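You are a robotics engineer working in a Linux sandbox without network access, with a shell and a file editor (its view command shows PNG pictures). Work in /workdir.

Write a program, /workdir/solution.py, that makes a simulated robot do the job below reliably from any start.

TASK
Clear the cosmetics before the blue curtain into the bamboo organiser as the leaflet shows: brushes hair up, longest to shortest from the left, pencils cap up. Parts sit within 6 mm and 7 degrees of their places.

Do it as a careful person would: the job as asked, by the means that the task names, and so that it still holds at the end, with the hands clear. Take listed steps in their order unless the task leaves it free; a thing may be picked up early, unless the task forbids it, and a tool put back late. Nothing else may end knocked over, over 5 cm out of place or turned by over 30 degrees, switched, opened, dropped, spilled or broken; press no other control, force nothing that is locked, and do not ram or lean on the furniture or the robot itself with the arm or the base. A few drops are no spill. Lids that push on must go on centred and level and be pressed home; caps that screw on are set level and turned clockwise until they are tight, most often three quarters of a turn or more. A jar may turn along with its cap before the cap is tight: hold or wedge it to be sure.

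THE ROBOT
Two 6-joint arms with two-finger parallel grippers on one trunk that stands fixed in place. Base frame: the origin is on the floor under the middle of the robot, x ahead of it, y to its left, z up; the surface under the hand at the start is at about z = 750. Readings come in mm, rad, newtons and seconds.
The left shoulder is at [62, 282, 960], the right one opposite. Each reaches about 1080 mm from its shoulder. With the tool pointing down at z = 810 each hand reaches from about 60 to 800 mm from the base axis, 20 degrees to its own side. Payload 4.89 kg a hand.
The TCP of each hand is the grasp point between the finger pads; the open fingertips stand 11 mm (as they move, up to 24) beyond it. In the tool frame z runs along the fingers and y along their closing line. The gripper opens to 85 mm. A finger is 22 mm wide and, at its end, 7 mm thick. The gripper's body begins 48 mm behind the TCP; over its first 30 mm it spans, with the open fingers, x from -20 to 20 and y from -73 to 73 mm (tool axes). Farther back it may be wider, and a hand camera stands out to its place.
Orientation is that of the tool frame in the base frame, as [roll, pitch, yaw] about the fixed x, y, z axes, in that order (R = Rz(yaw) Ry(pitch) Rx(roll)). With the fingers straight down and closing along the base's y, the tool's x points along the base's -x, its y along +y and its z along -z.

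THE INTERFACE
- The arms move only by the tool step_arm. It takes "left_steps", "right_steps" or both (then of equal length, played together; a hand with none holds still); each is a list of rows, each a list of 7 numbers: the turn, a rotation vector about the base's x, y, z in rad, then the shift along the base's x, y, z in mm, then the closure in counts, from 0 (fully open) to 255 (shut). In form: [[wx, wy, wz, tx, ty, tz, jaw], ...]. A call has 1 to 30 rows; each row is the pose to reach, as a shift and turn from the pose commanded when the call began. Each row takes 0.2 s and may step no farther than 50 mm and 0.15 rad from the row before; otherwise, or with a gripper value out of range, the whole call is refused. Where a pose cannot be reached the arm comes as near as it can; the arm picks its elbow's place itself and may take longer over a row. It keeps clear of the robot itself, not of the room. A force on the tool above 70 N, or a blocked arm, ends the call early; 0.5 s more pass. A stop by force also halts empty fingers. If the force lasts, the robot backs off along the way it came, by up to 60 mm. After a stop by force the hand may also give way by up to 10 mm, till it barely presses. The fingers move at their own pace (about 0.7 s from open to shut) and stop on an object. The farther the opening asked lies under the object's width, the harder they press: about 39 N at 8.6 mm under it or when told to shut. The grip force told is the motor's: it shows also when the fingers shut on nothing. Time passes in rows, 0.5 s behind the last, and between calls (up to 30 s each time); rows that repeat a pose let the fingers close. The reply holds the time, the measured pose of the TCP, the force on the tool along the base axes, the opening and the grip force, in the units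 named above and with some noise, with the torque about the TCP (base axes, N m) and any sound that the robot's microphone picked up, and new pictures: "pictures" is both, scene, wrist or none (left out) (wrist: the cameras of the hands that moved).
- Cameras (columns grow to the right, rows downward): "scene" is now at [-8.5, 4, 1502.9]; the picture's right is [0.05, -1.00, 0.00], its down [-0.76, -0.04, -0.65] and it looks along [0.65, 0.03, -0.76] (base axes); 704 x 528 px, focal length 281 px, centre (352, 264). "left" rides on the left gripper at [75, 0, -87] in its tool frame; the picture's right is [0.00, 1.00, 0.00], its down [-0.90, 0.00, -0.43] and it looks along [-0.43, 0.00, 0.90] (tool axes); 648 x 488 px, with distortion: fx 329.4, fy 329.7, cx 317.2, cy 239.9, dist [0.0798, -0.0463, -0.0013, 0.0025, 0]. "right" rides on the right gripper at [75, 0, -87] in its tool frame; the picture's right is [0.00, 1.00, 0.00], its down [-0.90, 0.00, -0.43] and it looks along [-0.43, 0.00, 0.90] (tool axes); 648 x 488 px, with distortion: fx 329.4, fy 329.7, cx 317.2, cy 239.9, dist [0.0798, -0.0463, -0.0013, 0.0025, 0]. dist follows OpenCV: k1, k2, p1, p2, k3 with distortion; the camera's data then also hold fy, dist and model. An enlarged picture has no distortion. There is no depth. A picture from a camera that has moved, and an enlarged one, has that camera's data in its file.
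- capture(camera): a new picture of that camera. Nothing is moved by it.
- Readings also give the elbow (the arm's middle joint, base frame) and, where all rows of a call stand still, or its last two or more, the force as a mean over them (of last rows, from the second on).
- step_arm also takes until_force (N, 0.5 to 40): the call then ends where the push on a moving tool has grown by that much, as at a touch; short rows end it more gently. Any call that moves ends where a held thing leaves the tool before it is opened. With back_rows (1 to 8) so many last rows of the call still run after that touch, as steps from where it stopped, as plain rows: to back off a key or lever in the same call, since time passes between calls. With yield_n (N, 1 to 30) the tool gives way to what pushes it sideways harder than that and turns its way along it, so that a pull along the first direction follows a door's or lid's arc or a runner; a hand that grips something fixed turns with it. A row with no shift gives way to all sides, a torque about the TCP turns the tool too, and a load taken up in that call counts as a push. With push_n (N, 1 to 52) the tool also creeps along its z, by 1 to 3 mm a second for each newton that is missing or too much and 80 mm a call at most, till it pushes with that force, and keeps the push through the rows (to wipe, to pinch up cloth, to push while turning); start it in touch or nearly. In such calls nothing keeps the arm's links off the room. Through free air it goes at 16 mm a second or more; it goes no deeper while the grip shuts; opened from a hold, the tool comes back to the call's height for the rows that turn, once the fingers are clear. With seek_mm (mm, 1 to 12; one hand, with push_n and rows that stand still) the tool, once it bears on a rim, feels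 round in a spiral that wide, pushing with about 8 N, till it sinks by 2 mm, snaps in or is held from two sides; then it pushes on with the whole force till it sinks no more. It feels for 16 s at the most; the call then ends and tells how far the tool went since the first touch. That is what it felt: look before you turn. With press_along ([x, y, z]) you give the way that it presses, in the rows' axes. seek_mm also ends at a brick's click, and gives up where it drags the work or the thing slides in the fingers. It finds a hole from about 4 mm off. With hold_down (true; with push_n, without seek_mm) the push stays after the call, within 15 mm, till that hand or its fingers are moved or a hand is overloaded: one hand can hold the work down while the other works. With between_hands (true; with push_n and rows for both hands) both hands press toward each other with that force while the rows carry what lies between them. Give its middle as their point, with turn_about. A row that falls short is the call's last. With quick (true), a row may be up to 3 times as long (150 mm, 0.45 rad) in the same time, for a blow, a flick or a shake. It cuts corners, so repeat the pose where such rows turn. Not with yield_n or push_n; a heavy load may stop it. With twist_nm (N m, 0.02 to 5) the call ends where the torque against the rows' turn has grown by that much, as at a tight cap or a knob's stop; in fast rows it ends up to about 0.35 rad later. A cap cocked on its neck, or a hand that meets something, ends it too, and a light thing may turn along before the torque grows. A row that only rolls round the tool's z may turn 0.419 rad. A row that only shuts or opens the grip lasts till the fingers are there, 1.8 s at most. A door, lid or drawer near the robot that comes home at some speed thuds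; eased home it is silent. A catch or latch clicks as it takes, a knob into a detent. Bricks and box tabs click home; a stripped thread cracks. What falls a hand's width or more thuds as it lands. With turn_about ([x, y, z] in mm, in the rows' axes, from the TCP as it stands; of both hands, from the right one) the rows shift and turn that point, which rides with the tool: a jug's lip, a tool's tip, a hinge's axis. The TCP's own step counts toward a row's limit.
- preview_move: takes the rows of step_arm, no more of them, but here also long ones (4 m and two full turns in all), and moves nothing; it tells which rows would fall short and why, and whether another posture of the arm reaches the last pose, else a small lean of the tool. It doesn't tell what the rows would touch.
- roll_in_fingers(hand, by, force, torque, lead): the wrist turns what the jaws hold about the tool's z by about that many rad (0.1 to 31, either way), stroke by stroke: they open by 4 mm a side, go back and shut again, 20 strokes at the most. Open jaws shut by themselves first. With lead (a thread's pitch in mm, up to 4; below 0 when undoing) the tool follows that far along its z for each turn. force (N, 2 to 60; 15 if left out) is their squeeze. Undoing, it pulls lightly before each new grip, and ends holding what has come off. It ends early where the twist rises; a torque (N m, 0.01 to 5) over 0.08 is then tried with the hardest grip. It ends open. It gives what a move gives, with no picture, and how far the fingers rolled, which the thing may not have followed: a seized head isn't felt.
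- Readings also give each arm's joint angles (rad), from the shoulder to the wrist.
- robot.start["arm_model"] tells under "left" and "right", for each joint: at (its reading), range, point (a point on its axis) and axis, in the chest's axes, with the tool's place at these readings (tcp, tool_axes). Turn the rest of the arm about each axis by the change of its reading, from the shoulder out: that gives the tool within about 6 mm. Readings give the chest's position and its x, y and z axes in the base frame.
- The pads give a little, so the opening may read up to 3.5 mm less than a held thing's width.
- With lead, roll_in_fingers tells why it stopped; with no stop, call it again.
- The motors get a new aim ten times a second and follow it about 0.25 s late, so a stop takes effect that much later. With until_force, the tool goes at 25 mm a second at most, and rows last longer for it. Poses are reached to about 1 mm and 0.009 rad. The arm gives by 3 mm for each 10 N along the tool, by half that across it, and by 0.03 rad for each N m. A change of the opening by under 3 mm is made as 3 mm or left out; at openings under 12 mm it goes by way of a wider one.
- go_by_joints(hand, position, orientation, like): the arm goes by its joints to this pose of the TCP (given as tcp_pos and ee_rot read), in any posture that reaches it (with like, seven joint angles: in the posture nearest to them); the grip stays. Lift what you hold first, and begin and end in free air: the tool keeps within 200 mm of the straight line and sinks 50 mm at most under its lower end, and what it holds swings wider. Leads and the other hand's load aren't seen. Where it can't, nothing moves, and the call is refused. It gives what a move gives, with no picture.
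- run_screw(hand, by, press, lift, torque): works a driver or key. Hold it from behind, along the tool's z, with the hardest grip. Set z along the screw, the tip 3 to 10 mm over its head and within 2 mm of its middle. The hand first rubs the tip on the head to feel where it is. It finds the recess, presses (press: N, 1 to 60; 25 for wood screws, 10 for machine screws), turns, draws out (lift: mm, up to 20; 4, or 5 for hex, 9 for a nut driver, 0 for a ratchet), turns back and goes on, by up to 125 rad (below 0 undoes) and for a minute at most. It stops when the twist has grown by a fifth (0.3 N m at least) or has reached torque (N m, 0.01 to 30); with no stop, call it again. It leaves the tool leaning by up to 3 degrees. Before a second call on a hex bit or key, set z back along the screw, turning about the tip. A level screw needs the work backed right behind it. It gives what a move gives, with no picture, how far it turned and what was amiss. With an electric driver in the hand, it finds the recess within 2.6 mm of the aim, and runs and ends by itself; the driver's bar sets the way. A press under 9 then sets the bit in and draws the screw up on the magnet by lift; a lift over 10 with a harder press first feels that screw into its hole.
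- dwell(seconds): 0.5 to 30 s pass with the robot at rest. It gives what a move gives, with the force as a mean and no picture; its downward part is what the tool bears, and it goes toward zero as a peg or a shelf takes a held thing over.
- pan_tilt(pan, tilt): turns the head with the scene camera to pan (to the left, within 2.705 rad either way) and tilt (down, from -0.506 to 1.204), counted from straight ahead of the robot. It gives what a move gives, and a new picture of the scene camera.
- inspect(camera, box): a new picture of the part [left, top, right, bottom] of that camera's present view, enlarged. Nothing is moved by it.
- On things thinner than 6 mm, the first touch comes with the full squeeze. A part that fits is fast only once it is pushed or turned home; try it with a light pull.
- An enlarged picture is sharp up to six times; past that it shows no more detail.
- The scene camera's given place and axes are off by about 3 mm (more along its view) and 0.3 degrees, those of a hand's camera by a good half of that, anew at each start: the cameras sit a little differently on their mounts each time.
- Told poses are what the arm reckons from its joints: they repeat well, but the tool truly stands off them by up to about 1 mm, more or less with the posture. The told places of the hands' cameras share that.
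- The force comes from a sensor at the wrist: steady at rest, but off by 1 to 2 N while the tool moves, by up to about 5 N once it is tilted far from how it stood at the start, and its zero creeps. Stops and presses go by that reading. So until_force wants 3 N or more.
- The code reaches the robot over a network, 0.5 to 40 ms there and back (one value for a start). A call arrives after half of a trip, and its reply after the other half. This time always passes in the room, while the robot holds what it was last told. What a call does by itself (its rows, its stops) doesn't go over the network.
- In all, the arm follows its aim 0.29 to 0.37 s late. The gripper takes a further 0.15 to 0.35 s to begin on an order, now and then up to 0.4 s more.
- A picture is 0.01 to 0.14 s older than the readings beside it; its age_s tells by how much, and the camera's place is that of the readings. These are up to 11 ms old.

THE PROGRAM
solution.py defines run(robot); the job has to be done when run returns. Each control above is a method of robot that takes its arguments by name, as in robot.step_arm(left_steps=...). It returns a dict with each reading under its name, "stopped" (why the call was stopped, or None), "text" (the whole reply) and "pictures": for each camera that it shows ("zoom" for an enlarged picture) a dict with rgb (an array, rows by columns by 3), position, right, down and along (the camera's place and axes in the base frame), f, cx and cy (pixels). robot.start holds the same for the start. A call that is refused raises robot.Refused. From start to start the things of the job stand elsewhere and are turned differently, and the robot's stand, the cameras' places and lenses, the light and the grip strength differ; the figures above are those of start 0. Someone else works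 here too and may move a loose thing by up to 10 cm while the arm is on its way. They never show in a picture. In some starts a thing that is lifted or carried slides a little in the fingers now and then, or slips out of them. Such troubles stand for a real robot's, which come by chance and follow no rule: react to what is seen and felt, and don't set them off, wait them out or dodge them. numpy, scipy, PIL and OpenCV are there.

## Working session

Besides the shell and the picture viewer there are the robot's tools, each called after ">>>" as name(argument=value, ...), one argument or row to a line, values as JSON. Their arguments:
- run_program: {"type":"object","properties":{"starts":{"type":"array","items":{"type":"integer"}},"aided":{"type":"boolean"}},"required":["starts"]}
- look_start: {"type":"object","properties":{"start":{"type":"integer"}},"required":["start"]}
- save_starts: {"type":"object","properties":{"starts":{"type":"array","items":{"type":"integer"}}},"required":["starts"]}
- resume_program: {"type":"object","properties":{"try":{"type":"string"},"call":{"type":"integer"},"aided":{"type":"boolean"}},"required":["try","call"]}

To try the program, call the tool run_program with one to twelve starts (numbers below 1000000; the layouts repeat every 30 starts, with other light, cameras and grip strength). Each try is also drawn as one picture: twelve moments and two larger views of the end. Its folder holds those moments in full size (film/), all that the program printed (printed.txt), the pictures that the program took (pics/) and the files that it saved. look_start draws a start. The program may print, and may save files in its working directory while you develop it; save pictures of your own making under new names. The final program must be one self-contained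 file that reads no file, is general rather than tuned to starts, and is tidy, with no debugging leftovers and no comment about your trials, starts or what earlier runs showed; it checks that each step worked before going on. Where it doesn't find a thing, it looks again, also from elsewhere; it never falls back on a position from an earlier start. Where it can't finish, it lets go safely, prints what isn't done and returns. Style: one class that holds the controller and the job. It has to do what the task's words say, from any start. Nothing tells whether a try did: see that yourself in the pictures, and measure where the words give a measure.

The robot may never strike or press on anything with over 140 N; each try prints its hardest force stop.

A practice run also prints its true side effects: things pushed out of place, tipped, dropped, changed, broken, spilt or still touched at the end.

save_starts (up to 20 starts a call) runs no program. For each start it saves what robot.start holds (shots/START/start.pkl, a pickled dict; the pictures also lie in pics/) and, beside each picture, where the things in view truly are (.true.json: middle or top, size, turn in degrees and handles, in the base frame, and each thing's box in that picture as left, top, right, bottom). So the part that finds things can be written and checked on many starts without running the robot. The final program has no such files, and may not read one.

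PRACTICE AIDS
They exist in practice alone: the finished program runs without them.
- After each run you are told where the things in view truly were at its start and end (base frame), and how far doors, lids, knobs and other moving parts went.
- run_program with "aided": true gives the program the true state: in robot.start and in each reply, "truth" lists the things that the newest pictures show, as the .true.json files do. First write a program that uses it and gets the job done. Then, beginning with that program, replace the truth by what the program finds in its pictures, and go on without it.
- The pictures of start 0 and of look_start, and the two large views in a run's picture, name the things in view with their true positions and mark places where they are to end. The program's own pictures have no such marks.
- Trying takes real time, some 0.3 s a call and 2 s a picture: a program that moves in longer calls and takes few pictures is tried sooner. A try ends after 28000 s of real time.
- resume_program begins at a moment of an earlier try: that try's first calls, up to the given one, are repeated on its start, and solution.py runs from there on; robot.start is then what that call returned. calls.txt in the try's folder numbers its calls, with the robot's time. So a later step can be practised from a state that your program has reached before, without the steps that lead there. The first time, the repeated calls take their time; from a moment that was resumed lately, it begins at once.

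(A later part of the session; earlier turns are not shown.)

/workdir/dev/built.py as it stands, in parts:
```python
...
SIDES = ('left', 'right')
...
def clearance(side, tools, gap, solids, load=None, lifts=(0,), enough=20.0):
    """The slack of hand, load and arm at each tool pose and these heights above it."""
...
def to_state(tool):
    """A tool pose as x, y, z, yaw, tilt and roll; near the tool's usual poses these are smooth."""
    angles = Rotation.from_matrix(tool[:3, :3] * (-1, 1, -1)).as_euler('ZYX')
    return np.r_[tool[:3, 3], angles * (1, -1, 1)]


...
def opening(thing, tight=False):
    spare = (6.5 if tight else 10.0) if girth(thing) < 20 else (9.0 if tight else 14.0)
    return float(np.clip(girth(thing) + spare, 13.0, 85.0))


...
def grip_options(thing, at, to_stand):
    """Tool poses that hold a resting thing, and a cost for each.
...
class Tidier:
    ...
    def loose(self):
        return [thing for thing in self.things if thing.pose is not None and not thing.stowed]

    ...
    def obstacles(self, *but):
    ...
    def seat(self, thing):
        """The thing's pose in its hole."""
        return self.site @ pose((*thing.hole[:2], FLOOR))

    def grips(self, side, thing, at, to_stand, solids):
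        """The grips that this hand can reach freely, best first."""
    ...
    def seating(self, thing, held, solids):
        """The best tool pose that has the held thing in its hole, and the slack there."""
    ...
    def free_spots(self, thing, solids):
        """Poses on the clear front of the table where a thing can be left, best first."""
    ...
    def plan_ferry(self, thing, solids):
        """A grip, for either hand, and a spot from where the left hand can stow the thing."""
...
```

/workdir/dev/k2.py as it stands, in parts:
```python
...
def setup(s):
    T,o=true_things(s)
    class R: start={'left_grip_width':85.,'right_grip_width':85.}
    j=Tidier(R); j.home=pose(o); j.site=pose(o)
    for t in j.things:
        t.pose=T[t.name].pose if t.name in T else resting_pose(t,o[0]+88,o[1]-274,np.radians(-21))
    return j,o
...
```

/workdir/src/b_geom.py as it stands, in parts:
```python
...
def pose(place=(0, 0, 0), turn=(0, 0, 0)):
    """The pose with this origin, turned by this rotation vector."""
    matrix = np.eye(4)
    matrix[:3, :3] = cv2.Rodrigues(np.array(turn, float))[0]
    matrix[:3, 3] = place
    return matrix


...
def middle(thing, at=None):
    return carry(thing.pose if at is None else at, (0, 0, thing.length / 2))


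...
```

```bash
cd /workdir && cat src/ca_see.py src/cb_organiser.py
```

```text
# ---------------------------------------------------------------- pictures

def project(view, points):
    """Pixel positions (array indices) of points in the base frame."""
    local = (points - view.eye) @ view.axes
    depth = np.maximum(local[..., 2], np.hypot(local[..., 0], local[..., 1]) / 6 + 1e-3)
    x, y = local[..., 0] / depth, local[..., 1] / depth
    k1, k2, p1, p2, k3 = view.dist
    r = np.minimum(x * x + y * y, 2.0)
    gain = 1 + r * (k1 + r * (k2 + r * k3))
    u = x * gain + 2 * p1 * x * y + p2 * (r + 2 * x * x)
    v = y * gain + 2 * p2 * x * y + p1 * (r + 2 * y * y)
    return np.stack([u * view.fx + view.cx - 0.5, v * view.fy + view.cy - 0.5], -1)


def sample(image, pixels):
    """The image's values at these pixel positions, zero outside it."""
    flat = pixels.reshape(-1, 2).astype(np.float32)
    padded = np.concatenate([flat, np.zeros((-len(flat) % 1024, 2), np.float32)])
    values = cv2.remap(image, padded.reshape(-1, 1024, 2), None, cv2.INTER_LINEAR)
    return values.reshape(len(padded), -1)[:len(flat)].reshape(pixels.shape[:-1] + image.shape[2:])


def make_view(picture):
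    """A picture with its camera, its edges, and a mask of what is not hidden."""
    rgb = picture['rgb'].astype(np.float32)
    log = np.log(cv2.GaussianBlur(rgb, (0, 0), 0.8) + 12)
    gx, gy = (cv2.Sobel(log, -1, *order) / 8 for order in ((1, 0), (0, 1)))
    return SimpleNamespace(
        eye=np.array(picture['position']),
        axes=np.column_stack([picture['right'], picture['down'], picture['along']]),
        fx=picture['f'], fy=picture.get('fy') or picture['f'], cx=picture['cx'], cy=picture['cy'],
        dist=np.zeros(5) if picture.get('dist') is None else picture['dist'],
        log=log, free=np.ones(rgb.shape[:2], np.float32),
        edges=np.dstack([(gx * gx).mean(2), (gx * gy).mean(2), (gy * gy).mean(2)]))


def remounted(view, mount):
    """The view with its camera shifted and turned in its own axes."""
    return SimpleNamespace(**vars(view) | dict(
        eye=view.eye + view.axes @ mount[:3], axes=view.axes @ pose(turn=mount[3:])[:3, :3]))


def hide(view, points):
    """Marks the part of the picture that something with these corners covers."""
    if ((points - view.eye) @ view.axes[:, 2] > 5).any():
        pixels = np.clip(project(view, points), -4000, 4000).astype(np.int32)
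        hull = cv2.convexHull(pixels)
        cv2.fillConvexPoly(view.free, hull, 0)
        cv2.polylines(view.free, [hull], True, 0, 3)


def hide_thing(view, thing, at):
    hide(view, carry(at, thing.mesh[0][:, ::4].reshape(-1, 3)))


def hide_organiser(view, site):
    for low, high, top in TIERS:
        hide(view, carry(site, list(itertools.product(*zip((*low, TABLE), (*high, top))))))


def hide_hand(view, tool, gap):
    balls = placed_balls(tool[None], hand_balls(gap))[0]
    depths = (balls[:, :3] - view.eye) @ view.axes[:, 2]
    for pixel, depth, radius in zip(project(view, balls[:, :3]), depths, balls[:, 3]):
        if depth > 45:
            cv2.circle(view.free, (int(pixel[0]), int(pixel[1])), int(view.fx * radius / depth) + 2, 0, -1)


def section(thing, radius):
    """The outline of a thing's cross-section where it has this radius."""
    angles = np.linspace(0, 2 * np.pi, 48, endpoint=False)
    ring = np.column_stack([np.cos(angles), np.sin(angles)])
    if thing.square and radius > 0.7 * thing.parts[0][1]:
        ring /= (ring ** 8).sum(1, keepdims=True) ** (1 / 8)
    if radius != thing.parts[0][1]:
        ring *= 1 + thing.lobes * np.cos(3 * angles)[:, None]
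    return radius * ring


def mesh(thing):
    """A thing's visible surface as rings of points, and which of the rings show as lines."""
    knots, tints, low = [(0.0, 0.0)], [], 0.0
    for high, r_low, r_high, tint in thing.looks:
        for knot in (low, r_low), (high, r_high):
            if knot != knots[-1]:
                knots.append(knot)
                tints.append(tint)
        low = high
    knots.append((low, 0.0))
    tints.append(tints[-1])
    ways = unit(np.diff(knots, axis=0))
    lines = ((ways[1:] * ways[:-1]).sum(1) < 0.6) | (np.array(tints[1:]) != np.array(tints[:-1]))
    return np.array([np.column_stack([section(thing, r), np.full(48, s)]) for s, r in knots]), lines


def outline(thing, eye):
    """The edges that a thing shows to an eye in its own frame: middles and vectors."""
    rings, lines = thing.mesh
    onward = np.roll(rings, -1, 1)
    normals = np.cross(onward[:-1] - rings[1:], onward[1:] - rings[:-1])
    faces = (normals * (eye - rings[1:])).sum(-1) > 0
    across = (faces[1:] != faces[:-1]) | (faces[1:] & lines[:, None])
    pieces = [np.stack([rings[1:-1], onward[1:-1]], 2)[across][::2 if thing.lies else 1]]
    for k, j in zip(*np.nonzero(faces != np.roll(faces, 1, 1))):
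        count = int(np.linalg.norm(rings[k + 1, j] - rings[k, j]) / 4) + 2
        line = np.linspace(rings[k, j], rings[k + 1, j], count)
        pieces.append(np.stack([line[:-1], line[1:]], 1))
    pieces = np.concatenate(pieces)
    points = pieces.mean(1)
    seen = points[:, 2] > (thing.depth if thing.stowed else -1)
    for ring in rings[1:-1]:
        share = (ring[0, 2] - points[:, 2]) / (eye[2] - points[:, 2] + 1e-6)
        crossing = points[:, :2] + share[:, None] * (eye[:2] - points[:, :2])
        inner = np.linalg.norm(ring[:, :2], axis=1).min()
        seen &= (share < 1e-3) | (share > 1) | (np.linalg.norm(crossing, axis=1) > inner - 0.3)
    return points[seen], (pieces[:, 1] - pieces[:, 0])[seen]


def edge_scores(view, thing, poses):
    """For each pose, how well the thing's outline lies on edges (0 to 1); the share in view."""
    centre = poses[len(poses) // 2]
    points, vectors = outline(thing, carry(np.linalg.inv(centre), view.eye))
    along = project(view, carry(centre, points + vectors / 2)) - project(
        view, carry(centre, points - vectors / 2))
    weights = np.linalg.norm(along, axis=1)
    tx, ty = unit(along).T
    pixels = project(view, carry(poses, points))
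    edges = sample(view.edges, pixels)
    across = (edges * np.column_stack([ty * ty, -2 * tx * ty, tx * tx])).sum(-1)
    strength = np.sqrt(np.maximum(2 * across - edges[..., 0] - edges[..., 2], 0))
    free = sample(view.free, pixels)
    seen = free[len(poses) // 2] @ weights
    evidence = (strength / (strength + 0.06) - PRESENT) * free  # what is hidden tells nothing
    return PRESENT + evidence @ weights / max(seen, 0.2 * weights.sum()), seen / weights.sum()


def fit_outline(view, thing, pose_of, *stages):
    """Searches the parameters of pose_of (in mm), within the spans of one stage after the other.

    Returns the pose with the best outline, its score and the share of the outline in view.
    """
    reach = np.max(stages, 0).astype(float)
    best = np.zeros(len(reach))
    step = max(1.3 * np.linalg.norm(middle(thing, pose_of(best[None])[0]) - view.eye) / view.fx, 0.55)
    rounds = [(np.array(spans), step) for spans in stages]
    for spans, step in rounds + [(np.minimum(reach, step), step / 2), (np.minimum(reach, step / 3), step / 6)]:
        axes = [step * np.arange(-count, count + 1) for count in np.ceil(spans / step - 1e-6)]
        trials = best + np.array(list(itertools.product(*axes)))
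        scores, share = edge_scores(view, thing, pose_of(trials))
        pick = np.argmax(scores - 0.01 * ((trials / (reach + 1e-6)) ** 2).sum(1))
        best = trials[pick]
    return pose_of(best[None])[0], scores[pick], share


class Thing:
    """One of the cosmetics: its row of THINGS, and what is known of it now."""

    square, lobes, seam, turns, nozzle, rest = False, 0.0, None, 0, None, None

    def __init__(self, name):
        self.name, self.looks = name, THINGS[name]['parts']
        vars(self).update(THINGS[name])
        self.length, self.lies, self.mesh = self.parts[-1][0], self.rest is not None, mesh(self)
        self.depth = self.hole[2] - FLOOR
        self.pose = None  # where it rests, if that is known
        self.held = None  # its pose in the tool frame while it is carried
        self.measured = False  # whether a hand's camera has made out its place and turn
        self.stowed = False
        self.decoys = []  # places where something else was taken for it


def tint_maps(view, grid):
    """For each tint, how well each pixel matches it (0 to 1); grid holds points of the table."""
    red, green, blue = cv2.split(view.log)
    features = np.dstack([(red + green + blue) / 3, red - green, blue - green,
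                          red - green + 0.4 * (blue - green)])
    points = grid[::4, ::4].reshape(-1, 3)
    pixels = project(view, points)
    shown = sample(view.free, pixels) > 0.99
    if shown.sum() < 30:
        return None
    features -= np.median(sample(features, pixels[shown]), 0)
    maps, softness = {}, np.array([0.35, 0.09, 0.09, 0.1], np.float32)
    for tint, ranges in TINTS.items():
        low, high = np.array(ranges, np.float32).T
        maps[tint] = (1 - np.maximum(low - features, features - high).clip(0) / softness).clip(0).prod(2)
    per_mm = view.fx / np.median(np.linalg.norm(points[shown] - view.eye, axis=1))
    thin, wide, broad = (2 * int(half * per_mm) + 3 for half in (1.6, 3.5, 16))
    light = cv2.morphologyEx(features[..., 0] * view.free, cv2.MORPH_OPEN, np.ones((thin, thin)))
    around = cv2.medianBlur((128 + 80 * light.clip(-1.5, 0.3)).astype(np.uint8), broad)
    unshaded = 0.3 + 0.7 * cv2.erode(view.free, np.ones((wide, wide)))
    maps['black'] = (((around.astype(np.float32) - 128) / 80 - light) / 0.45).clip(0, 1) * unshaded
    return maps


def probes(thing):
    """Points on and beside a thing, its x toward the eye, each with a tint and a weight."""
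    found, low = [], 0.0

    def slice_at(s, r, tint, weight):
        if thing.lies:
            found.append(((0, 0, s), tint, weight))
        else:
            found.extend(((r * np.cos(a), r * np.sin(a), s), tint, weight / 3) for a in (-1, 0, 1))
        beside = 1.3 * r + 3 if thing.lies else r + 5 + 4 * thing.square
        found.extend(((0, y, s), tint, -weight / (2 if thing.lies else 4)) for y in (beside, -beside))

    for high, r_low, r_high, tint in thing.looks:
        count = max(2, round((high - low) / 8))
        for share in (np.arange(count) + 0.5) / count if tint else ():
            slice_at(low + share * (high - low), r_low + share * (r_high - r_low), tint, 1.0)
        low = high
    first, last = thing.looks[0], thing.looks[-1]
    if thing.lies:
        for beyond in (5, 10):
            slice_at(-beyond, first[1], first[3], -1.0)
            slice_at(low + beyond, last[2], last[3], -1.0 if last[3] else 0)
    else:
        for a in (-0.7, 0, 0.7):
            way = np.array([np.cos(a), np.sin(a), 0])
            found += [(way * (first[1] + 6), first[3], -0.5), (low * UP - way * (last[2] + 7), last[3], -0.4),
                      (low * UP - way * last[2] * 0.7, last[3], 0.7)]
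    groups = {}
    for point, tint, weight in found:
        if tint:
            groups.setdefault(tint, []).append((np.array(point, float), weight))
    return groups


def blend(scores, groups):
    """One score from those of a thing's tints; a thing must show all of them."""
    sizes = {tint: sum(w for point, w in marks if w >= 0.6 or 0.3 < w < 0.4) for tint, marks in groups.items()}
    total = sum(np.sqrt(size) for size in sizes.values())
    return np.exp(sum(np.log(np.clip(scores[tint] / size, 0.1, 1)) * float(np.sqrt(size) / total)
                      for tint, size in sizes.items()))


def search_table(view, maps, thing, grid):
    """The places on a grid of table points (2 mm apart) that look most like the thing."""
    groups = probes(thing)
    rows, columns = grid.shape[:2]
    best, yaws = np.zeros((rows, columns), np.float32), np.zeros((rows, columns))
    if thing.lies:
        pixels = project(view, grid + UP * np.mean(thing.rest))
        plans = {tint: np.pad(sample(cv2.GaussianBlur(maps[tint] * view.free, (0, 0), 1), pixels), 60)
                 for tint in groups}
        for yaw in np.arange(0, np.pi if thing.seam else 2 * np.pi, 4.0 / thing.length):
            at = resting_pose(thing, 0, 0, yaw)
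            scores = {tint: np.zeros_like(best) for tint in groups}
            for tint, marks in groups.items():
                for point, weight in marks:
                    i, j = np.rint(carry(at, point)[:2] / 2).astype(int) + 60
                    scores[tint] += weight * plans[tint][i:i + rows, j:j + columns]
            score = blend(scores, groups)
            score[:int(abs(np.cos(yaw)) * thing.length / 6) + 2] = 0  # it would hang over the edge
            yaws[score > best] = yaw
            best = np.maximum(best, score)
    else:
        toward = unit((view.eye - grid) * (1, 1, 0))
        aside = np.cross(UP, toward)
        seen = {tint: maps[tint] * view.free for tint in groups}
        best = blend({tint: sum(w * sample(seen[tint], project(view, grid + x * toward + y * aside + z * UP))
                                for (x, y, z), w in marks) for tint, marks in groups.items()}, groups)
    peaks = []
    for _ in range(6):
        i, j = np.unravel_index(best.argmax(), best.shape)
        at = resting_pose(thing, *grid[i, j, :2], yaws[i, j])
        if best[i, j] < 0.25:
            break
        peaks.append((float(best[i, j]), at))
        local = carry(np.linalg.inv(at), grid)
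        best[(np.hypot(local[..., 0] * (not thing.lies), local[..., 1]) < (8 if thing.lies else 25))
             & (np.abs(local[..., 2] - thing.length / 2) < thing.length / 2 + 5)] = 0
    return peaks


def fit_resting(view, thing, at, span, any_turn=True):
    """Refines the pose of a thing on the table. Returns it, its score and the share in view."""
    centre, way = middle(thing, at), unit(at[:3, 2 if thing.lies else 0] * (1, 1, 0))
    lever = thing.length / 2 if thing.lies else 3.0 if thing.lobes else 12.0

    def pose_of(rows):
        turns = flat_poses(rows / lever)
        along = turns[:, :3, :3] @ way if thing.lies else way
        turns[:, :3, 3] = centre + rows[:, :1] * along + rows[:, 1:2] * np.cross(UP, way)
        return turns @ shifted(at, -centre)

    if thing.lies:
        return fit_outline(view, thing, pose_of, (0, span, span), (2.5 * span, 0, 0), (1, 1, 1))
    if not (thing.lobes or thing.square):
        return fit_outline(view, thing, pose_of, (span, span, 0))
    if not any_turn:
        return fit_outline(view, thing, pose_of, (span, span, 0), (1, 1, 1))
    turn = 1.05 if thing.lobes else 0.8
    return fit_outline(view, thing, pose_of, (span, span, 0), (2.5, 2.5, turn * lever), (1, 1, 1))


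def fit_held(view, thing, tool):
    """Refines the pose of a thing that may have slid in the fingers."""
    at = tool @ thing.held
    ways = np.array([at[:3, 2], tool[:3, 1], np.cross(tool[:3, 1], at[:3, 2])])

    def pose_of(rows):
        return shifted(np.tile(at, (len(rows), 1, 1)), rows @ ways)

    return fit_outline(view, thing, pose_of, (20, 2, 0) if thing.lies else (10, 2, 3))


def fit_leaning(view, thing, at):
    """Refines the pose of a thing that stands in its hole and may lean there."""
    def pose_of(rows):
        leans = np.tile(np.eye(4), (len(rows), 1, 1))
        leans[:, :3, :3] = Rotation.from_rotvec(rows * (1, 1, 0) / thing.length).as_matrix()
        return at @ leans

    if not thing.lies:
        return fit_resting(view, thing, at, 2.5, False)
    return fit_outline(view, thing, pose_of, (0.09 * thing.length, 0.09 * thing.length, 0))


def overlap(thing, at, other, other_at):
    """Whether two things at these poses would largely take up the same room."""
    shares = [np.mean(slack(placed_balls(a_at[None], thing_balls(a))[0][:, None],
                            thing_solids(b, b_at, 0)) < -1)
              for a, a_at, b, b_at in ((thing, at, other, other_at), (other, other_at, thing, at))]
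    return max(shares) > 0.3


def reversed_pose(thing, at):
    """A lying thing's pose, end for end."""
    return resting_pose(thing, *middle(thing, at)[:2], np.arctan2(-at[1, 2], -at[0, 2]))


def candidates(view, maps, thing, grid):
    """Yields poses at which a picture may show the thing, each with its quality."""
    for match, at in search_table(view, maps, thing, grid):
        if all(np.linalg.norm(middle(thing, at) - decoy) > 12 for decoy in thing.decoys):
            fits = [fit_resting(view, thing, at, 4)]
            if thing.lies and not thing.seam and len(probes(thing)) == 1:
                fits.append(fit_resting(view, thing, reversed_pose(thing, at), 5))
            at, score, share = max(fits, key=lambda fit: fit[1])
            yield thing, at, np.sqrt(match * min(share + 0.15, 1)) * score


def identify(views, group, grid):
    """The likeliest poses of these things in some pictures, no two on the same spot."""
    tinted, choices = [(view, tint_maps(view, grid)) for view in views], []
    for thing in group:
        found = [one for view, maps in tinted if maps for one in candidates(view, maps, thing, grid)]
        found.sort(key=lambda one: -one[2])
        choices.append([one for one in found[:4] if one[2] > LIKELY] + [None])
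    clashes = {(id(a), id(b)) for ones, others in itertools.combinations(choices, 2)
               for a in ones[:-1] for b in others[:-1] if overlap(*a[:2], *b[:2])}
    picks = ([one for one in pick if one] for pick in itertools.product(*choices))
    return max((pick for pick in picks
                if not any((id(a), id(b)) in clashes for a, b in itertools.combinations(pick, 2))),
               key=lambda pick: sum(one[2] - LIKELY for one in pick))


def cap_evidence(view, thing, at):
    """Above 0 where a pencil's print lies toward this pose's foot and its seam toward the top."""
    toward = unit(carry(np.linalg.inv(at), view.eye) * (1, 1, 0))
    angles = np.linspace(-0.9, 0.9, 19)[:, None]
    arc = thing.parts[0][1] * (np.cos(angles) * toward + np.sin(angles) * np.cross(UP, toward))
    along = np.linspace(0, thing.length, 4 * int(thing.length) + 1)
    strip = sample(view.log, project(view, carry(at, arc[:, None] + along[:, None] * UP))).mean(2)
    strip = cv2.GaussianBlur(strip, (0, 0), 1.2)
    busy = np.abs(np.gradient(strip, axis=1)).mean(0)
    groove = np.median(cv2.blur(strip, (15, 1)) - strip, 0)
    printed, seam = np.abs(along / thing.length - 0.3) < 0.11, np.abs(along - thing.seam) < 2
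    print_ratio = np.log(np.median(busy[printed]) / np.median(busy[printed[::-1]]))
    if abs(print_ratio) > 0.5:
        return print_ratio
    return 10 * (groove[seam].max() - groove[seam[::-1]].max())


def nozzle_turn(view, thing, at):
    """The turn about its axis that lays a pump bottle's nozzle on the white streak, or None."""
    reach, height = thing.nozzle
    turns = np.arange(-np.pi, np.pi, 0.01)
    poses = at @ flat_poses(turns[:, None] * UP)
    lines = [[(x, y, height - 2.5 * (x / reach) ** 3) for x in np.linspace(15, reach - 2, 10)]
             for y in (-1.5, 0, 1.5, -4.5, 4.5)]
    pixels = project(view, carry(poses, np.reshape(lines, (-1, 3)))).reshape(len(turns), 5, -1, 2)
    reds, free = sample(view.log[..., 0], pixels), sample(view.free, pixels) > 0.99
    contrast = np.minimum(reds[:, :3].mean(1)[:, None] - reds[:, 3:], 0.8).mean(1) * free.all(1)
    scores = contrast.mean(1)
    peak = turns[scores.argmax()]
    top = (scores - 0.8 * scores.max()).clip(0) * (np.abs(wrap(turns - peak)) < 0.2)
    return peak + top @ wrap(turns - peak) / top.sum() if scores.max() > 0.3 else None


def turned_right(view, thing, at):
    """A resting thing's pose with its cap, nozzle or front the right way round, or None."""
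    if thing.seam:
        evidence = cap_evidence(view, thing, at)
        return None if abs(evidence) < 0.1 else at if evidence > 0 else reversed_pose(thing, at)
    if thing.nozzle:
        turn = nozzle_turn(view, thing, at)
        return None if turn is None else at @ spin(turn)
    if thing.square:
        return at @ spin(-np.pi / 2 * np.round(np.arctan2(at[1, 0], at[0, 0]) / (np.pi / 2)))
    return at


# ---------------------------------------------------------------- seeing the organiser

def find_bamboo(view):
    """The organiser's rough pose, from where its colour fills its shape, or None."""
    red, green, blue = cv2.split(view.log)
    wood = ((red - blue > 0.42) & (green - blue > 0.25) & (red > green) & (red > 4.3))
    wood = cv2.GaussianBlur(wood.astype(np.float32), (0, 0), 1)
    inside = np.array([(x, y, top) for low, high, top in TIERS
                       for x in np.linspace(low[0] + 5, high[0] - 5, 3)
                       for y in np.linspace(low[1] + 5, high[1] - 5, 7)])
    around = np.array([(x, y, z) for x, z in ((-110, TABLE), (114, 816)) for y in range(-160, 161, 20)]
                      + [(x, y, TABLE + 20 * (y > 0)) for x in range(-90, 1, 10) for y in (-182, 182)])
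    best, spans = np.array([600.0, 300.0, 0.0]), np.array([300, 400, 0.3])
    for counts in (41, 55, 5), (13, 13, 13), (9, 9, 9):
        trials = best + np.array(list(itertools.product(*map(np.linspace, -spans, spans, counts))))
        poses = flat_poses(trials)
        scores = (sample(wood, project(view, carry(poses, inside))).mean(1)
                  - 0.7 * sample(wood, project(view, carry(poses, around))).mean(1))
        best, spans = trials[scores.argmax()], spans * 2.6 / (np.array(counts) - 1)
    return poses[scores.argmax()] if scores.max() > 0.35 else None


def organiser_edges(eye):
    """Points on the organiser's edges for an eye in its frame, and the way to the lighter side."""
    angles = np.linspace(0, 2 * np.pi, 24, endpoint=False)
    outward = np.column_stack([np.cos(angles), np.sin(angles), 0 * angles])
    holes = [spec['hole'] for spec in THINGS.values() if spec['hole'][2] > TIERS[0][2]]
    points = [(x, y, rim - 1) + radius * outward for x, y, rim, radius in holes]
    ways = [outward] * len(holes)
    for (low, high, top), axis, sign in itertools.product(TIERS, (0, 1), (-1, 1)):
        edge = (low if sign < 0 else high)[axis]
        if sign * edge == (100, 170)[axis]:
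            line = np.linspace((*low, top), (*high, top), int(high[1 - axis] - low[1 - axis]) // 6)[1:-1]
            line[:, axis] = edge
            if sign * (eye[axis] - edge) > 0:
                line[:, 2] = TABLE
            points.append(line)
            ways.append(np.tile(-sign * np.eye(3)[axis], (len(line), 1)))
    return np.concatenate(points), np.concatenate(ways)


def match_edges(view, site, reach):
    """Pairs the organiser's edge points with the steps to light that lie within reach of them."""
    points, ways = organiser_edges(carry(np.linalg.inv(site), view.eye))
    offsets = np.linspace(-reach, reach, 61)
    lines = carry(site, points[:, None] + offsets[:, None] * ways[:, None])
    pixels = project(view, lines)
    run = pixels[:, -1] - pixels[:, 0]
    reds = np.exp(sample(view.log[..., 0], pixels) / 2)
    slopes = np.gradient(reds, offsets, axis=1) / reds.mean(1, keepdims=True)
    slopes /= np.maximum(np.linalg.norm(run, axis=1) / reach / 2, 0.5)[:, None]
    peaks, rows = slopes.argmax(1), np.arange(len(points))
    shown = (sample(view.free, pixels) > 0.99).all(1)
    found = shown & (slopes[rows, peaks] > 0.035) & (peaks > 0) & (peaks < 60)
    tangents = np.cross(UP, ways)
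    along = unit(project(view, carry(site, points + tangents)) - project(view, carry(site, points)))
    across = along[:, ::-1] * (1, -1) * (np.linalg.norm(lines[:, 30] - view.eye, axis=1) / view.fx)[:, None]
    return SimpleNamespace(points=points[found], pixels=pixels[rows, peaks][found],
                           across=across[found], shown=shown.sum())


def fit_organiser(views, site, site_spread, mount_spread, reaches):
    """Fits the organiser's pose and the camera's mount; the spreads tell how far each may be off.

    Returns both, and the least share of the edges in any view that the fit explains.
    """
    spreads = np.r_[site_spread, np.multiply(mount_spread, (1, 1, 1.6, 0.002, 0.002, 0.002)),
                    np.full(3 * len(views), 0.25 * (len(views) > 1))]

    def state(x):
        change = x * spreads
        cameras = [remounted(view, change[4:10] + np.r_[stray, 0, 0, 0])
                   for view, stray in zip(views, change[10:].reshape(-1, 3))]
        return site @ pose(change[:3], change[3] * UP), change[4:10], cameras

    def misses(x):
        at, _, cameras = state(x)
        return [((project(camera, carry(at, match.points)) - match.pixels) * match.across).sum(1)
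                for camera, match in zip(cameras, matches)]

    def residuals(x):
        miss = np.concatenate(misses(x))
        return np.r_[1.5 * miss / (1 + (miss / 0.3) ** 2) ** 0.3, x]

    x = np.zeros(len(spreads))
    for reach in reaches:
        at, _, cameras = state(x)
        matches = [match_edges(camera, at, reach) for camera in cameras]
        x = least_squares(residuals, x, max_nfev=12).x
    support = min((np.abs(miss) < 0.7).sum() / max(match.shown, 30)
                  for miss, match in zip(misses(x), matches))
    return *state(x)[:2], support


def organiser_corners(site):
    return carry(site, [(x, y, top) for low, high, top in TIERS for x, y in itertools.product(*zip(low, high))])
```

```bash
cd /workdir && cat dev/k2.py dev/x3.py dev/rec.py dev/sub.py dev/build.sh dev/lib.py dev/q1.py
```

```text
from lib import *
import time
def setup(s):
    T,o=true_things(s)
    class R: start={'left_grip_width':85.,'right_grip_width':85.}
    j=Tidier(R); j.home=pose(o); j.site=pose(o)
    for t in j.things:
        t.pose=T[t.name].pose if t.name in T else resting_pose(t,o[0]+88,o[1]-274,np.radians(-21))
    return j,o
def simulate(j,o,V=False):
    log=[]; t0=time.time(); worst=0; n=0
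    home={h:tool_pose(PARKED[h],0) for h in SIDES}; cur=dict(home)
    for t in j.things:
        for k in range(9):
            t1=time.time(); m=j.next_move(t); worst=max(worst,time.time()-t1)
            if not m: log.append(f'!!{t.name}'); t.pose=j.seat(t); t.stowed=True; break
            th,g,spot=m; held=np.linalg.inv(g.tool)@th.pose; sol=j.obstacles(th); load=placed_balls(held[None],thing_balls(th))[0]
            tag=''; oth=OTHER[g.side]; n+=1
            if cur[oth] is not home[oth]:
                if j.route(oth,cur[oth],home[oth],j.obstacles()) is None: tag+='(NOPARK)'
                cur[oth]=home[oth]
            if j.route(g.side,cur[g.side],shifted(g.tool,look_height(th)*UP),j.obstacles()) is None: tag+='(NOWAY)'
            j.readings[g.side+'_grip_width']=girth(th)
            if spot is None:
                end,room=j.seating(th,held,sol); goal=shifted(end,(th.depth+14)*UP)
            else: end=spot@np.linalg.inv(held); goal=shifted(end,20*UP)
            r=j.route(g.side,g.tool,goal,sol,load)
            if r is None: tag+='(NOCARRY)'
            nm=''.join(w[:4] for w in th.name.split()[:2]); j.readings[g.side+'_grip_width']=opening(th,True)
            cur[g.side]=shifted(end,60*UP) if spot is not None else end@pose((0,0,-35-(girth(th)/2 if th.length>70 else 15)))
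            if spot is None:
                if V or tag or g.room<2: log.append(f'{nm}:{g.room:.0f}{tag}'+(f'[{to_state(g.tool)[3]:.1f},{to_state(g.tool)[4]:.1f}>{to_state(end)[3]:.1f} z{r[1][2] if r else 0:.0f}]' if V else ''))
                th.pose=end@held; th.stowed=True; break
            if V or tag or g.room<2 or th is not t: log.append(f'{"*" if th is not t else ""}{nm}~{g.side[0]}{g.room:.0f}{tag}'+(f'{(middle(th,spot)-o)[:2].round()}' if V else ''))
            th.pose=spot
        else: log.append('LOOP'); t.pose=j.seat(t); t.stowed=True
    return f'{time.time()-t0:.0f}s/{worst:.0f} n{n} '+' '.join(log)
def one(s): j,o=setup(s); return f'{s} {o[:2]} '+simulate(j,o,len(sys.argv)>1)
if __name__=='__main__':
    from multiprocessing import Pool
    for r in Pool(2).imap(one,[int(a) for a in sys.argv[1:]] or range(30)): print(r,flush=True)


# ================= debugging harness
import pickle, time, traceback
np.set_printoptions(suppress=True, precision=1, linewidth=170)
class Spy:
    def __init__(s, robot): s.r=robot; s.n=0; s.start=robot.start; s.Refused=robot.Refused; s.truth=robot.start.get('truth'); s.t=0
    def __getattr__(s, k):
        f=getattr(s.r,k)
        def g(**a):
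            out=f(**a); s.n+=1; s.t=out.get('t',s.t)
            if out.get('truth') is not None and out.get('pictures'): s.truth=out['truth']
            if out.get('stopped') or 'sound' in out.get('text','').lower() or 'heard' in out.get('text','').lower():
                side='left' if 'left_steps' in a else 'right'
                snd=[l for l in out.get('text','').split('\n') if 'sound' in l.lower() or 'heard' in l.lower()]
                log('   stop', str(out.get('stopped'))[:70], snd, np.array(out.get(side+'_contact_force',0)), out.get(side+'_grip_width'))
            return out
        return g
LOG=open('log.txt','w'); REC=[]; G={}; NOTE=[]
def log(*a): print(f"{G['spy'].n:4d} {G['spy'].t:6.1f}",*a,file=LOG,flush=True)
def state(j): return dict(site=j.site,home=j.home,mount={k:v.copy() for k,v in j.mount.items()},things={t.name:(t.pose,t.held,t.stowed,t.measured) for t in j.things},
    readings={k:v for k,v in j.readings.items() if k not in('pictures','text','arm_model','truth')},truth=G['spy'].truth,n=G['spy'].n)
def true_of(t):
    T=G['spy'].truth
    T=T.get('things') if isinstance(T,dict) else T
    for x in T or []:
        if x['name']==t.name: return x
def vs_truth(t,at):
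    x=true_of(t)
    return '' if not x else f"true-est {np.array(x['centre'])-middle(t,at)} tilt {x['tilt']} yaw {x['yaw']}"
def watch(name):
    f=globals()[name]
    def g(view,thing,*a):
        out=f(view,thing,*a)
        if not G.get('quiet'):
            start=a[0]@thing.held if name=='fit_held' else a[0]
            d=(np.linalg.inv(start)@out[0]); d=carry(d,(0,0,thing.length/2))-(0,0,thing.length/2)
            REC.append(dict(kind=name,pic=view.pic,name=thing.name,args=a,out=out,held=thing.held))
            if name!='fit_resting' or a[1]!=3 or out[1]<.45 and out[2]>.6: log('  ',name,thing.name,a[1:] ,'d',d,f'score {out[1]:.2f} share {out[2]:.2f}',vs_truth(thing,out[0]))
        return out
    globals()[name]=g
for _n in ('fit_resting','fit_held','fit_leaning'): watch(_n)
_fo=fit_organiser
def fit_organiser(views,site,*a):
    out=_fo(views,site,*a); log('   organiser',(out[0]-site)[:3,3],f'yaw {1e3*(out[0][1,0]-site[1,0]):.1f} sup {out[2]:.2f}',out[0][:3,3]); return out
for _n in ('cap_evidence','nozzle_turn'):
    def _w(f,n):
        def g(view,thing,at):
            o=f(view,thing,at); log('  ',n,thing.name,o and round(float(o),3)); REC.append(dict(kind=n,pic=view.pic,name=thing.name,args=(at,),out=o)); return o
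        return g
    globals()[_n]=_w(globals()[_n],_n)
class Debug(Tidier):
    def prepared(s,camera,picture):
        v=super().prepared(camera,picture); v.pic=G['spy'].n; REC.append(dict(kind='pic',camera=camera,**state(s))); return v
    def search(s,*v):
        G['quiet']=True; m=s.missing(); super().search(*v); G['quiet']=False
        log('search',len(v),'found',[t.name for t in m if t.pose is not None] if len(m)<16 else '..','missing',[t.name for t in s.missing()])
    def lose(s,t):
        log('LOSE',t.name); NOTE.append(f'lose {t.name}@{G["spy"].n}'); super().lose(t)
    def route(s,side,a,b,*r):
        o=super().route(side,a,b,*r)
        if o is None: log('NOROUTE',side,to_state(a),to_state(b)); NOTE.append(f'noroute@{G["spy"].n}'); REC.append(dict(kind='noroute',side=side,a=a,b=b,**state(s)))
        return o
    def is_at(s,side,goal):
        o=super().is_at(side,goal); e=np.linalg.norm((goal-s.tool(side))[:3,3])
        if not o and e<60: log('   not at',side,(s.tool(side)-goal)[:3,3],to_state(goal)*[1,1,1,57,57,57])
        return o
    def next_move(s,t):
        t0=time.process_time(); REC.append(dict(kind='plan',name=t.name,**state(s))); m=super().next_move(t)
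        log('PLAN',t.name,'->',m and (m[0].name,m[1].side,'room %.1f gap %.0f'%(m[1].room,m[1].gap),to_state(m[1].tool)*[1,1,1,57,57,57],None if m[2] is None else middle(m[0],m[2])),'%.1fs'%(time.process_time()-t0))
        if not m: NOTE.append('noplan '+t.name)
        return m
    def feel_down(s,side,goal,*a):
        o=super().feel_down(side,goal,*a); log('   feel',a,o,'left to go',(s.tool(side)-goal)[:3,3],'F',np.array(s.readings[side+'_contact_force'])); return o
def _wrap(n):
    def g(s,*a):
        o=getattr(Tidier,n)(s,*a); nm=a[0].name if a and isinstance(a[0],Thing) else ''
        log(n.upper(),nm,o,'w',s.readings['left_grip_width'],s.readings['right_grip_width'])
        if o is False: NOTE.append(f'{n} {nm} failed@{G["spy"].n}')
        return o
    setattr(Debug,n,g)
for _n in ('grasp','insert','lay_down','withdraw','survey','measure_organiser'): _wrap(_n)
def run(robot):
    G['spy']=Spy(robot); j=Debug(G['spy'])
    try: j.work()
    except Exception: traceback.print_exc(); log(traceback.format_exc())
    REC.append(dict(kind='end',**state(j))); pickle.dump(REC,open('rec.pkl','wb')); print(f"t {G['spy'].t:.0f} calls {G['spy'].n}",'; '.join(NOTE[:25]))
from lib import *
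import pickle
class Run:
    def __init__(s,run):
        s.dir=run if '/' in run else glob.glob(f'/workdir/runs/{run}*')[0]; s.rec=pickle.load(open(s.dir+'/rec.pkl','rb'))
        s.pics={r['n']:r for r in s.rec if r['kind']=='pic'}
        calls=[int(l.split()[0]) for l in open(s.dir+'/calls.txt') if l.split()[0].isdigit() and l.split()[3] in ('capture','inspect','pan_tilt')]
        s.files=dict(zip(calls,sorted(glob.glob(s.dir+'/pics/*.png'),key=lambda f:int(os.path.basename(f).split('_')[0]))[3:]))
    def file(s,n): return s.files[n]
    def job(s,r):
        r=s.pics[r] if not isinstance(r,dict) else r
        class R: start=r['readings']
        j=Tidier(R); j.site,j.home,j.mount=r['site'],r['home'],r['mount']
        for t in j.things: t.pose,t.held,t.stowed,t.measured=r['things'][t.name]
        j.by={t.name:t for t in j.things}; return j
    def view(s,n):
        j=s.job(n); return j,j.prepared(s.pics[n]['camera'],load(s.file(n)))
    def im(s,n,g=.65,k=1):
        im=gam(load(s.file(n))['rgb'],g)[:,:,::-1].copy()
        return im if k==1 else cv2.resize(im,None,fx=k,fy=k,interpolation=cv2.INTER_CUBIC)
    def fits(s,n): return [r for r in s.rec if r.get('pic')==n and r['kind'].startswith('fit')]
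    def show(s,n,k=1,only=None):
        j,v=s.view(n); im=s.im(n,k=k)
        for r in s.fits(n):
            if only and r['name']!=only or r['kind']=='fit_resting' and r['args'][1]==3 and not only: continue
            draw(im,v,j.by[r['name']],r['out'][0],(0,255,255),k)
        cv2.putText(im,str(n),(4,16),0,.55,(255,255,255)); return im
    def true(s,n,name):
        T=s.pics[n]['truth']; T=T.get('things') if isinstance(T,dict) else T
        return next((x for x in T or [] if x['name']==name),None)
if __name__=='__main__':
    R=Run(sys.argv[1]); ns=[int(a) for a in sys.argv[2:]]; mont([R.show(n) for n in ns],'/workdir/pics/a.png',min(3,len(ns)))
def sub(p,a,b,n=1):
    p='/workdir/src/'+p if '/' not in p else p
    s=open(p).read(); assert a in s,(p,a); open(p,'w').write(s.replace(a,b,n))
def between(p,a,b,new):
    p='/workdir/src/'+p if '/' not in p else p
    s=open(p).read(); i=s.index(a); k=s.index(b,i+1) if b else len(s); open(p,'w').write(s[:i]+new+s[k:])
#!/bin/bash
# build.sh [extra files]: solution.py = src parts + extras
cd /workdir; cat src/*.py "$@" > solution.py; python3 -m py_compile solution.py
import glob, json, os, sys
import numpy as np, cv2
sys.path+=['/workdir','/workdir/dev']
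_src=''.join(open(f).read() for f in sorted(glob.glob('/workdir/src/*.py')))
open('/workdir/dev/built.py','w').write(_src)
from built import *
from pv import load, truth, OFF, gam
from mont import mont
np.set_printoptions(suppress=True,linewidth=170,precision=2)
def true_things(s):
    T=truth(s); out={}
    for n in THINGS:
        t=Thing(n)
        if n not in T: continue
        c=T[n]['centre']; t.pose=resting_pose(t,c[0],c[1],np.radians(T[n]['yaw']+OFF.get(n,90))); out[n]=t
    return out,np.array(T['bamboo organiser']['centre'][:2]+[0.])
def draw(im,view,t,at=None,col=(0,255,255),k=1):
    at=t.pose if at is None else at
    P,V=outline(t,carry(np.linalg.inv(at),view.eye))
    for u,v in project(view,carry(at,P)):
        if abs(u)<5000 and abs(v)<5000: cv2.circle(im,(int((u+.5)*k),int((v+.5)*k)),0,col,-1)
CAM=np.eye(4); CAM[:3,:3]=np.column_stack([[0,1,0],unit(np.array([-.9,0,-.43])),unit(np.array([-.43,0,.9]))]); CAM[:3,3]=(75,0,-87)
def tool_of(p):
    M=np.eye(4); M[:3,:3]=np.column_stack([p['right'],p['down'],p['along']]); M[:3,3]=p['position']; return M@np.linalg.inv(CAM)
def shots(run):
    """[(camera, plain or None, [zooms])] in order"""
    out=[]
    for f in sorted(glob.glob(run+'/pics/*.png'))[3:]:
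        k=f.split('_')[-1][:-4]
        if k=='zoom' and json.load(open(f[:-3]+'json'))['position'][2]>1400:
            if out[-1][0]!='scene': out.append(('scene',None,[]))
        if k=='zoom': out[-1][2].append(f)
        else: out.append((k,f,[]))
    return out
def hview(f,mount=np.zeros(6),gap=85):
    p=load(f); v=remounted(make_view(p),mount)
    if p['position'][2]<1400: hide_hand(v,tool_of(p),gap)
    return v
from rec import *
R=Run(sys.argv[1]); o=np.array(truth(int(R.dir.split('start')[1]))['bamboo organiser']['centre'][:2])
for name,spec in THINGS.items():
    last=None; out=[]
    for n,r in R.pics.items():
        x=R.true(n,name)
        if x and r['things'][name][2]:
            k=(tuple(np.round(x['centre'][:2]-o-spec['hole'][:2],1).tolist()),x['centre'][2],x['tilt'],x['yaw'])
            if k!=last: out.append(f'{n}:{k}'); last=k
    if out: print(name,*out)
```

View /workdir/start0/pics/000_scene.png

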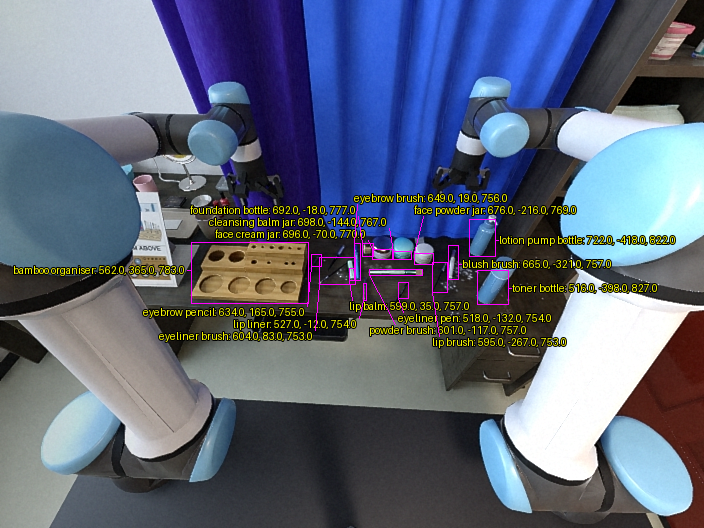

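```bash
cd /workdir && export OMP_NUM_THREADS=1 OPENBLAS_NUM_THREADS=1 && cat > dev/k3.py <<'E'
from k2 import *
s=int(sys.argv[1]); name=sys.argv[2]
j,o=setup(s)
for t in j.things:
    if t.name==name: break
    t.pose=j.seat(t); t.stowed=True
print(o, middle(t)-o, np.degrees(np.arctan2(t.pose[1,2],t.pose[0,2])))
sol=j.obstacles(t)
for side in SIDES:
    for ts in (True,False):
        g=j.grips(side,t,t.pose,ts,sol); print(side,ts,len(g),[(round(x.room,1),x.gap) for x in g[:5]])
sp=j.free_spots(t,sol); print(len(sp))
for at in sp[:14]:
    gs=j.grips('left',t,at,True,sol)
    print((middle(t,at)-o).round(),np.degrees(np.arctan2(at[1,2],at[0,2])).round(),len(gs),[round(j.seating(t,np.linalg.inv(g.tool)@at,sol)[1],1) for g in gs[:12]])
E
cd dev && python3 k3.py 0 'eyebrow pencil'; time python3 k2.py 0
```

```text
[562. 365.   0.] [  72.  -200.   754.7] 155.0
left True 0 []
left False 0 []
right True 0 []
right False 0 []
1400
[ -30. -320.  755.] 0.0 8 [np.float64(8.0), np.float64(5.4), np.float64(8.0), np.float64(8.0), np.float64(-0.0), np.float64(-3.1), np.float64(1.5), np.float64(3.8)]
[ -30. -320.  755.] 180.0 12 [np.float64(8.0), np.float64(5.4), np.float64(8.0), np.float64(8.0), np.float64(-0.0), np.float64(8.0), np.float64(-3.1), np.float64(1.5), np.float64(7.9), np.float64(8.0), np.float64(3.8), np.float64(8.0)]
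[ -10. -320.  755.] 0.0 7 [np.float64(5.4), np.float64(-0.0), np.float64(8.0), np.float64(-3.1), np.float64(1.5), np.float64(3.8), np.float64(8.0)]
[ -10. -320.  755.] 180.0 12 [np.float64(8.0), np.float64(5.4), np.float64(8.0), np.float64(8.0), np.float64(-0.0), np.float64(8.0), np.float64(-3.1), np.float64(1.5), np.float64(7.9), np.float64(8.0), np.float64(3.8), np.float64(8.0)]
[  10. -320.  755.] 0.0 4 [np.float64(-0.0), np.float64(-3.1), np.float64(1.5), np.float64(3.8)]
[  10. -320.  755.] 150.0 0 []
[  10. -320.  755.] 180.0 12 [np.float64(8.0), np.float64(5.4), np.float64(8.0), np.float64(8.0), np.float64(-0.0), np.float64(8.0), np.float64(-3.1), np.float64(1.5), np.float64(7.9), np.float64(8.0), np.float64(3.8), np.float64(8.0)]
[  10. -320.  755.] -30.0 8 [np.float64(8.0), np.float64(5.4), np.float64(8.0), np.float64(8.0), np.float64(-0.0), np.float64(-3.1), np.float64(1.5), np.float64(3.8)]
[ -10. -320.  755.] 150.0 0 []
[ -10. -320.  755.] -30.0 11 [np.float64(8.0), np.float64(5.4), np.float64(8.0), np.float64(8.0), np.float64(-0.0), np.float64(-3.1), np.float64(1.5), np.float64(7.9), np.float64(3.8), np.float64(8.0), np.float64(8.0)]
[ -30. -295.  755.] 0.0 8 [np.float64(8.0), np.float64(5.4), np.float64(8.0), np.float64(8.0), np.float64(-0.0), np.float64(-3.1), np.float64(1.5), np.float64(3.8)]
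[ -30. -295.  755.] 30.0 8 [np.float64(8.0), np.float64(5.4), np.float64(8.0), np.float64(8.0), np.float64(-0.0), np.float64(-3.1), np.float64(1.5), np.float64(3.8)]
[ -30. -295.  755.] 60.0 8 [np.float64(8.0), np.float64(5.4), np.float64(8.0), np.float64(8.0), np.float64(-0.0), np.float64(-3.1), np.float64(1.5), np.float64(3.8)]
[ -30. -295.  755.] 90.0 12 [np.float64(8.0), np.float64(5.4), np.float64(8.0), np.float64(8.0), np.float64(-0.0), np.float64(8.0), np.float64(-3.1), np.float64(1.5), np.float64(7.9), np.float64(8.0), np.float64(3.8), np.float64(8.0)]
0 [562. 365.] 19s/2 n24 powdbrus:8[-1.6,-0.5>0.0 z797] eyelbrus:6[2.5,-0.5>0.3 z797] *lipline~l8[ -50. -320.] *founbott~l8[ -30. -395.] eyebbrus~l8[  50. -470.] eyebbrus:7[-1.6,-0.4>0.2 z797] blusbrus~r8[  50. -470.] blusbrus:6[-1.6,-0.4>0.5 z797] lipbrus~l8[  50. -445.] lipbrus:7[-1.6,-0.5>0.5 z797] eyesbrus~l8[ -10. -245.] eyesbrus:7[-0.5,-0.5>0.2 z797] lipbalm~l8[  30. -320.] lipbalm:8[1.6,-0.5>0.0 z797] eyelpen~l8(NOWAY)[  30. -320.] eyelpen:8[1.6,-0.5>0.0 z797] !!eyebrow pencil lipline:4[1.0,-0.5>0.5 z797] tonebott:7[-0.3,1.0>0.9 z959] lotipump~l8(NOCARRY)[ -10. -320.] lotipump:3(NOWAY)[-0.5,1.3>0.5 z1000] facecrea:6[-0.9,-0.0>0.2 z810] cleabalm:8[0.5,0.0>0.7 z861] facepowd:7[0.0,-0.0>0.7 z862] founbott:6[0.0,-0.0>0.0 z812]
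real	0m19.000s
user	0m16.666s
sys	0m2.040s
```

```bash
cd /workdir/dev && export OMP_NUM_THREADS=1 OPENBLAS_NUM_THREADS=1 && cat > k3.py <<'E'
from k2 import *
s=int(sys.argv[1]); name=sys.argv[2]
j,o=setup(s)
p=[t for t in j.things if t.name==name][0]
for t in j.things:
    print(t.name,(middle(t)-o).round(),end=' | ')
print()
for t in [None]+j.things:
    if t is p: break
    if t: t.pose=j.seat(t); t.stowed=True
    sol=j.obstacles(*j.loose())
    out=[]
    for side in SIDES:
        g=j.grips(side,p,p.pose,False,sol); out.append((side,len(g),[(round(float(x.room),1),x.gap,to_state(x.tool)[3:5].round(1).tolist()) for x in g[:2]]))
    print(t and t.name,out, bool(j.plan_ferry(p,j.obstacles(p))))
E
python3 k3.py 0 'eyebrow pencil'
```

```text
powder brush [  39. -482.  757.] | eyeliner brush [  42. -282.  753.] | eyebrow brush [  87. -346.  756.] | blush brush [ 103. -686.  757.] | lip brush [  33. -632.  753.] | eyeshadow brush [  88. -274.  755.] | lip balm [  37. -330.  757.] | eyeliner pen [ -44. -497.  754.] | eyebrow pencil [  72. -200.  755.] | lip liner [ -35. -377.  754.] | toner bottle [ -46. -763.  835.] | lotion pump bottle [ 160. -783.  832.] | face cream jar [ 134. -435.  774.] | cleansing balm jar [ 136. -509.  774.] | face powder jar [ 114. -581.  773.] | foundation bottle [ 130. -383.  782.] | 
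None [('left', 0, []), ('right', 0, [])] False
powder brush [('left', 0, []), ('right', 0, [])] False
eyeliner brush [('left', 0, []), ('right', 0, [])] False
eyebrow brush [('left', 0, []), ('right', 0, [])] False
blush brush [('left', 0, []), ('right', 0, [])] False
lip brush [('left', 0, []), ('right', 0, [])] False
eyeshadow brush [('left', 0, []), ('right', 0, [])] False
lip balm [('left', 0, []), ('right', 0, [])] False
eyeliner pen [('left', 0, []), ('right', 0, [])] False
```

```bash
cd /workdir/dev && export OMP_NUM_THREADS=1 OPENBLAS_NUM_THREADS=1 && cat > k4.py <<'E'
from k2 import *
for s in range(30):
    j,o=setup(s)
    p=[t for t in j.things if t.name=='eyebrow pencil'][0]
    sol=j.obstacles(*j.loose())
    tools,costs=grip_options(p,p.pose,False)
    r=clearance('left',tools,opening(p,True),sol[1:],lifts=(0,9,25,50,70),enough=8.)
    k=r.argmax()
    print(s,(middle(p)-o).round(),np.degrees(np.arctan2(p.pose[1,2],p.pose[0,2])).round(),r[k].round(1),(to_state(tools[k])-np.r_[o,0,0,0]).round(1))
E
python3 k4.py
```

```text
0 [  72. -200.  755.] 155.0 -6.8 [  98.3 -212.3  774.9   -0.4   -0.     0. ]
1 [  70. -203.  755.] 148.0 -0.5 [  94.6 -218.4  774.9   -0.6    0.     0. ]
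2 [  90. -202.  755.] 154.0 5.1 [ 110.7 -212.1  774.9   -0.5    0.     0. ]
3 [  81. -206.  755.] 148.0 8.0 [ 105.6 -221.4  774.9   -0.6    0.     0. ]
4 [  70. -203.  755.] 148.0 -0.5 [  94.6 -218.4  774.9   -0.6    0.     0. ]
5 [  70. -203.  755.] 148.0 -0.5 [  94.6 -218.4  774.9   -0.6    0.     0. ]
6 [ 139. -186.  755.] 176.0 8.0 [ 155.  -187.1  777.1   -0.1    0.3    0. ]
7 [ 110. -196.  755.] 164.0 7.1 [ 126.3 -200.7  774.9   -0.3   -0.     0. ]
8 [  70. -203.  755.] 148.0 -0.5 [  94.6 -218.4  774.9    2.6    0.     0. ]
9 [ 105. -201.  755.] 152.0 8.0 [ 130.6 -214.6  774.9   -0.5    0.     0. ]
10 [  70. -203.  755.] 148.0 -0.5 [  94.6 -218.4  774.9    2.6    0.     0. ]
11 [  70. -203.  755.] 148.0 -0.5 [  94.6 -218.4  774.9   -0.6    0.     0. ]
12 [ 101. -202.  755.] 159.0 8.0 [ 122.5 -210.2  774.9   -0.4   -0.     0. ]
13 [  93. -200.  755.] 160.0 -0.9 [ 109.  -205.8  774.9   -0.3    0.     0. ]
14 [  92. -199.  755.] 173.0 0.5 [ 120.8 -202.5  774.9   -0.1    0.     0. ]
15 [  69. -205.  755.] 148.0 0.9 [  93.6 -220.4  774.9    2.6    0.     0. ]
16 [  83. -207.  755.] 158.0 4.1 [ 109.9 -217.9  774.9   -0.4    0.     0. ]
17 [  83. -201.  755.] 153.0 4.7 [ 108.8 -214.2  774.9   -0.5   -0.     0. ]
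18 [  70. -202.  755.] 150.0 -2.9 [  95.1 -216.5  774.9   -0.5   -0.     0. ]
19 [  70. -203.  755.] 148.0 -0.5 [  94.6 -218.4  774.9    2.6    0.     0. ]
20 [ 103. -204.  755.] 172.0 5.0 [ 125.8 -207.2  774.9   -0.1   -0.     0. ]
21 [ 106. -203.  755.] 155.0 8.0 [ 126.  -212.3  777.1   -0.4    0.3   -0. ]
22 [ 101. -209.  755.] 167.0 -0.2 [ 117.6 -212.8  774.9   -0.2   -0.     0. ]
23 [  70. -203.  755.] 148.0 -0.5 [  94.6 -218.4  774.9    2.6    0.     0. ]
24 [  70. -203.  755.] 148.0 -0.5 [  94.6 -218.4  774.9   -0.6    0.     0. ]
25 [ 119. -196.  755.] 162.0 8.0 [ 140.  -202.8  777.1   -0.3    0.3    0. ]
26 [  70. -203.  755.] 148.0 -0.5 [  94.6 -218.4  774.9    2.6    0.     0. ]
27 [  70. -203.  755.] 148.0 -0.5 [  94.6 -218.4  774.9    2.6    0.     0. ]
28 [ 104. -199.  755.] 162.0 6.4 [ 120.2 -204.3  774.9   -0.3    0.     0. ]
29 [  70. -203.  755.] 148.0 -0.5 [  94.6 -218.4  774.9   -0.6    0.     0. ]
```

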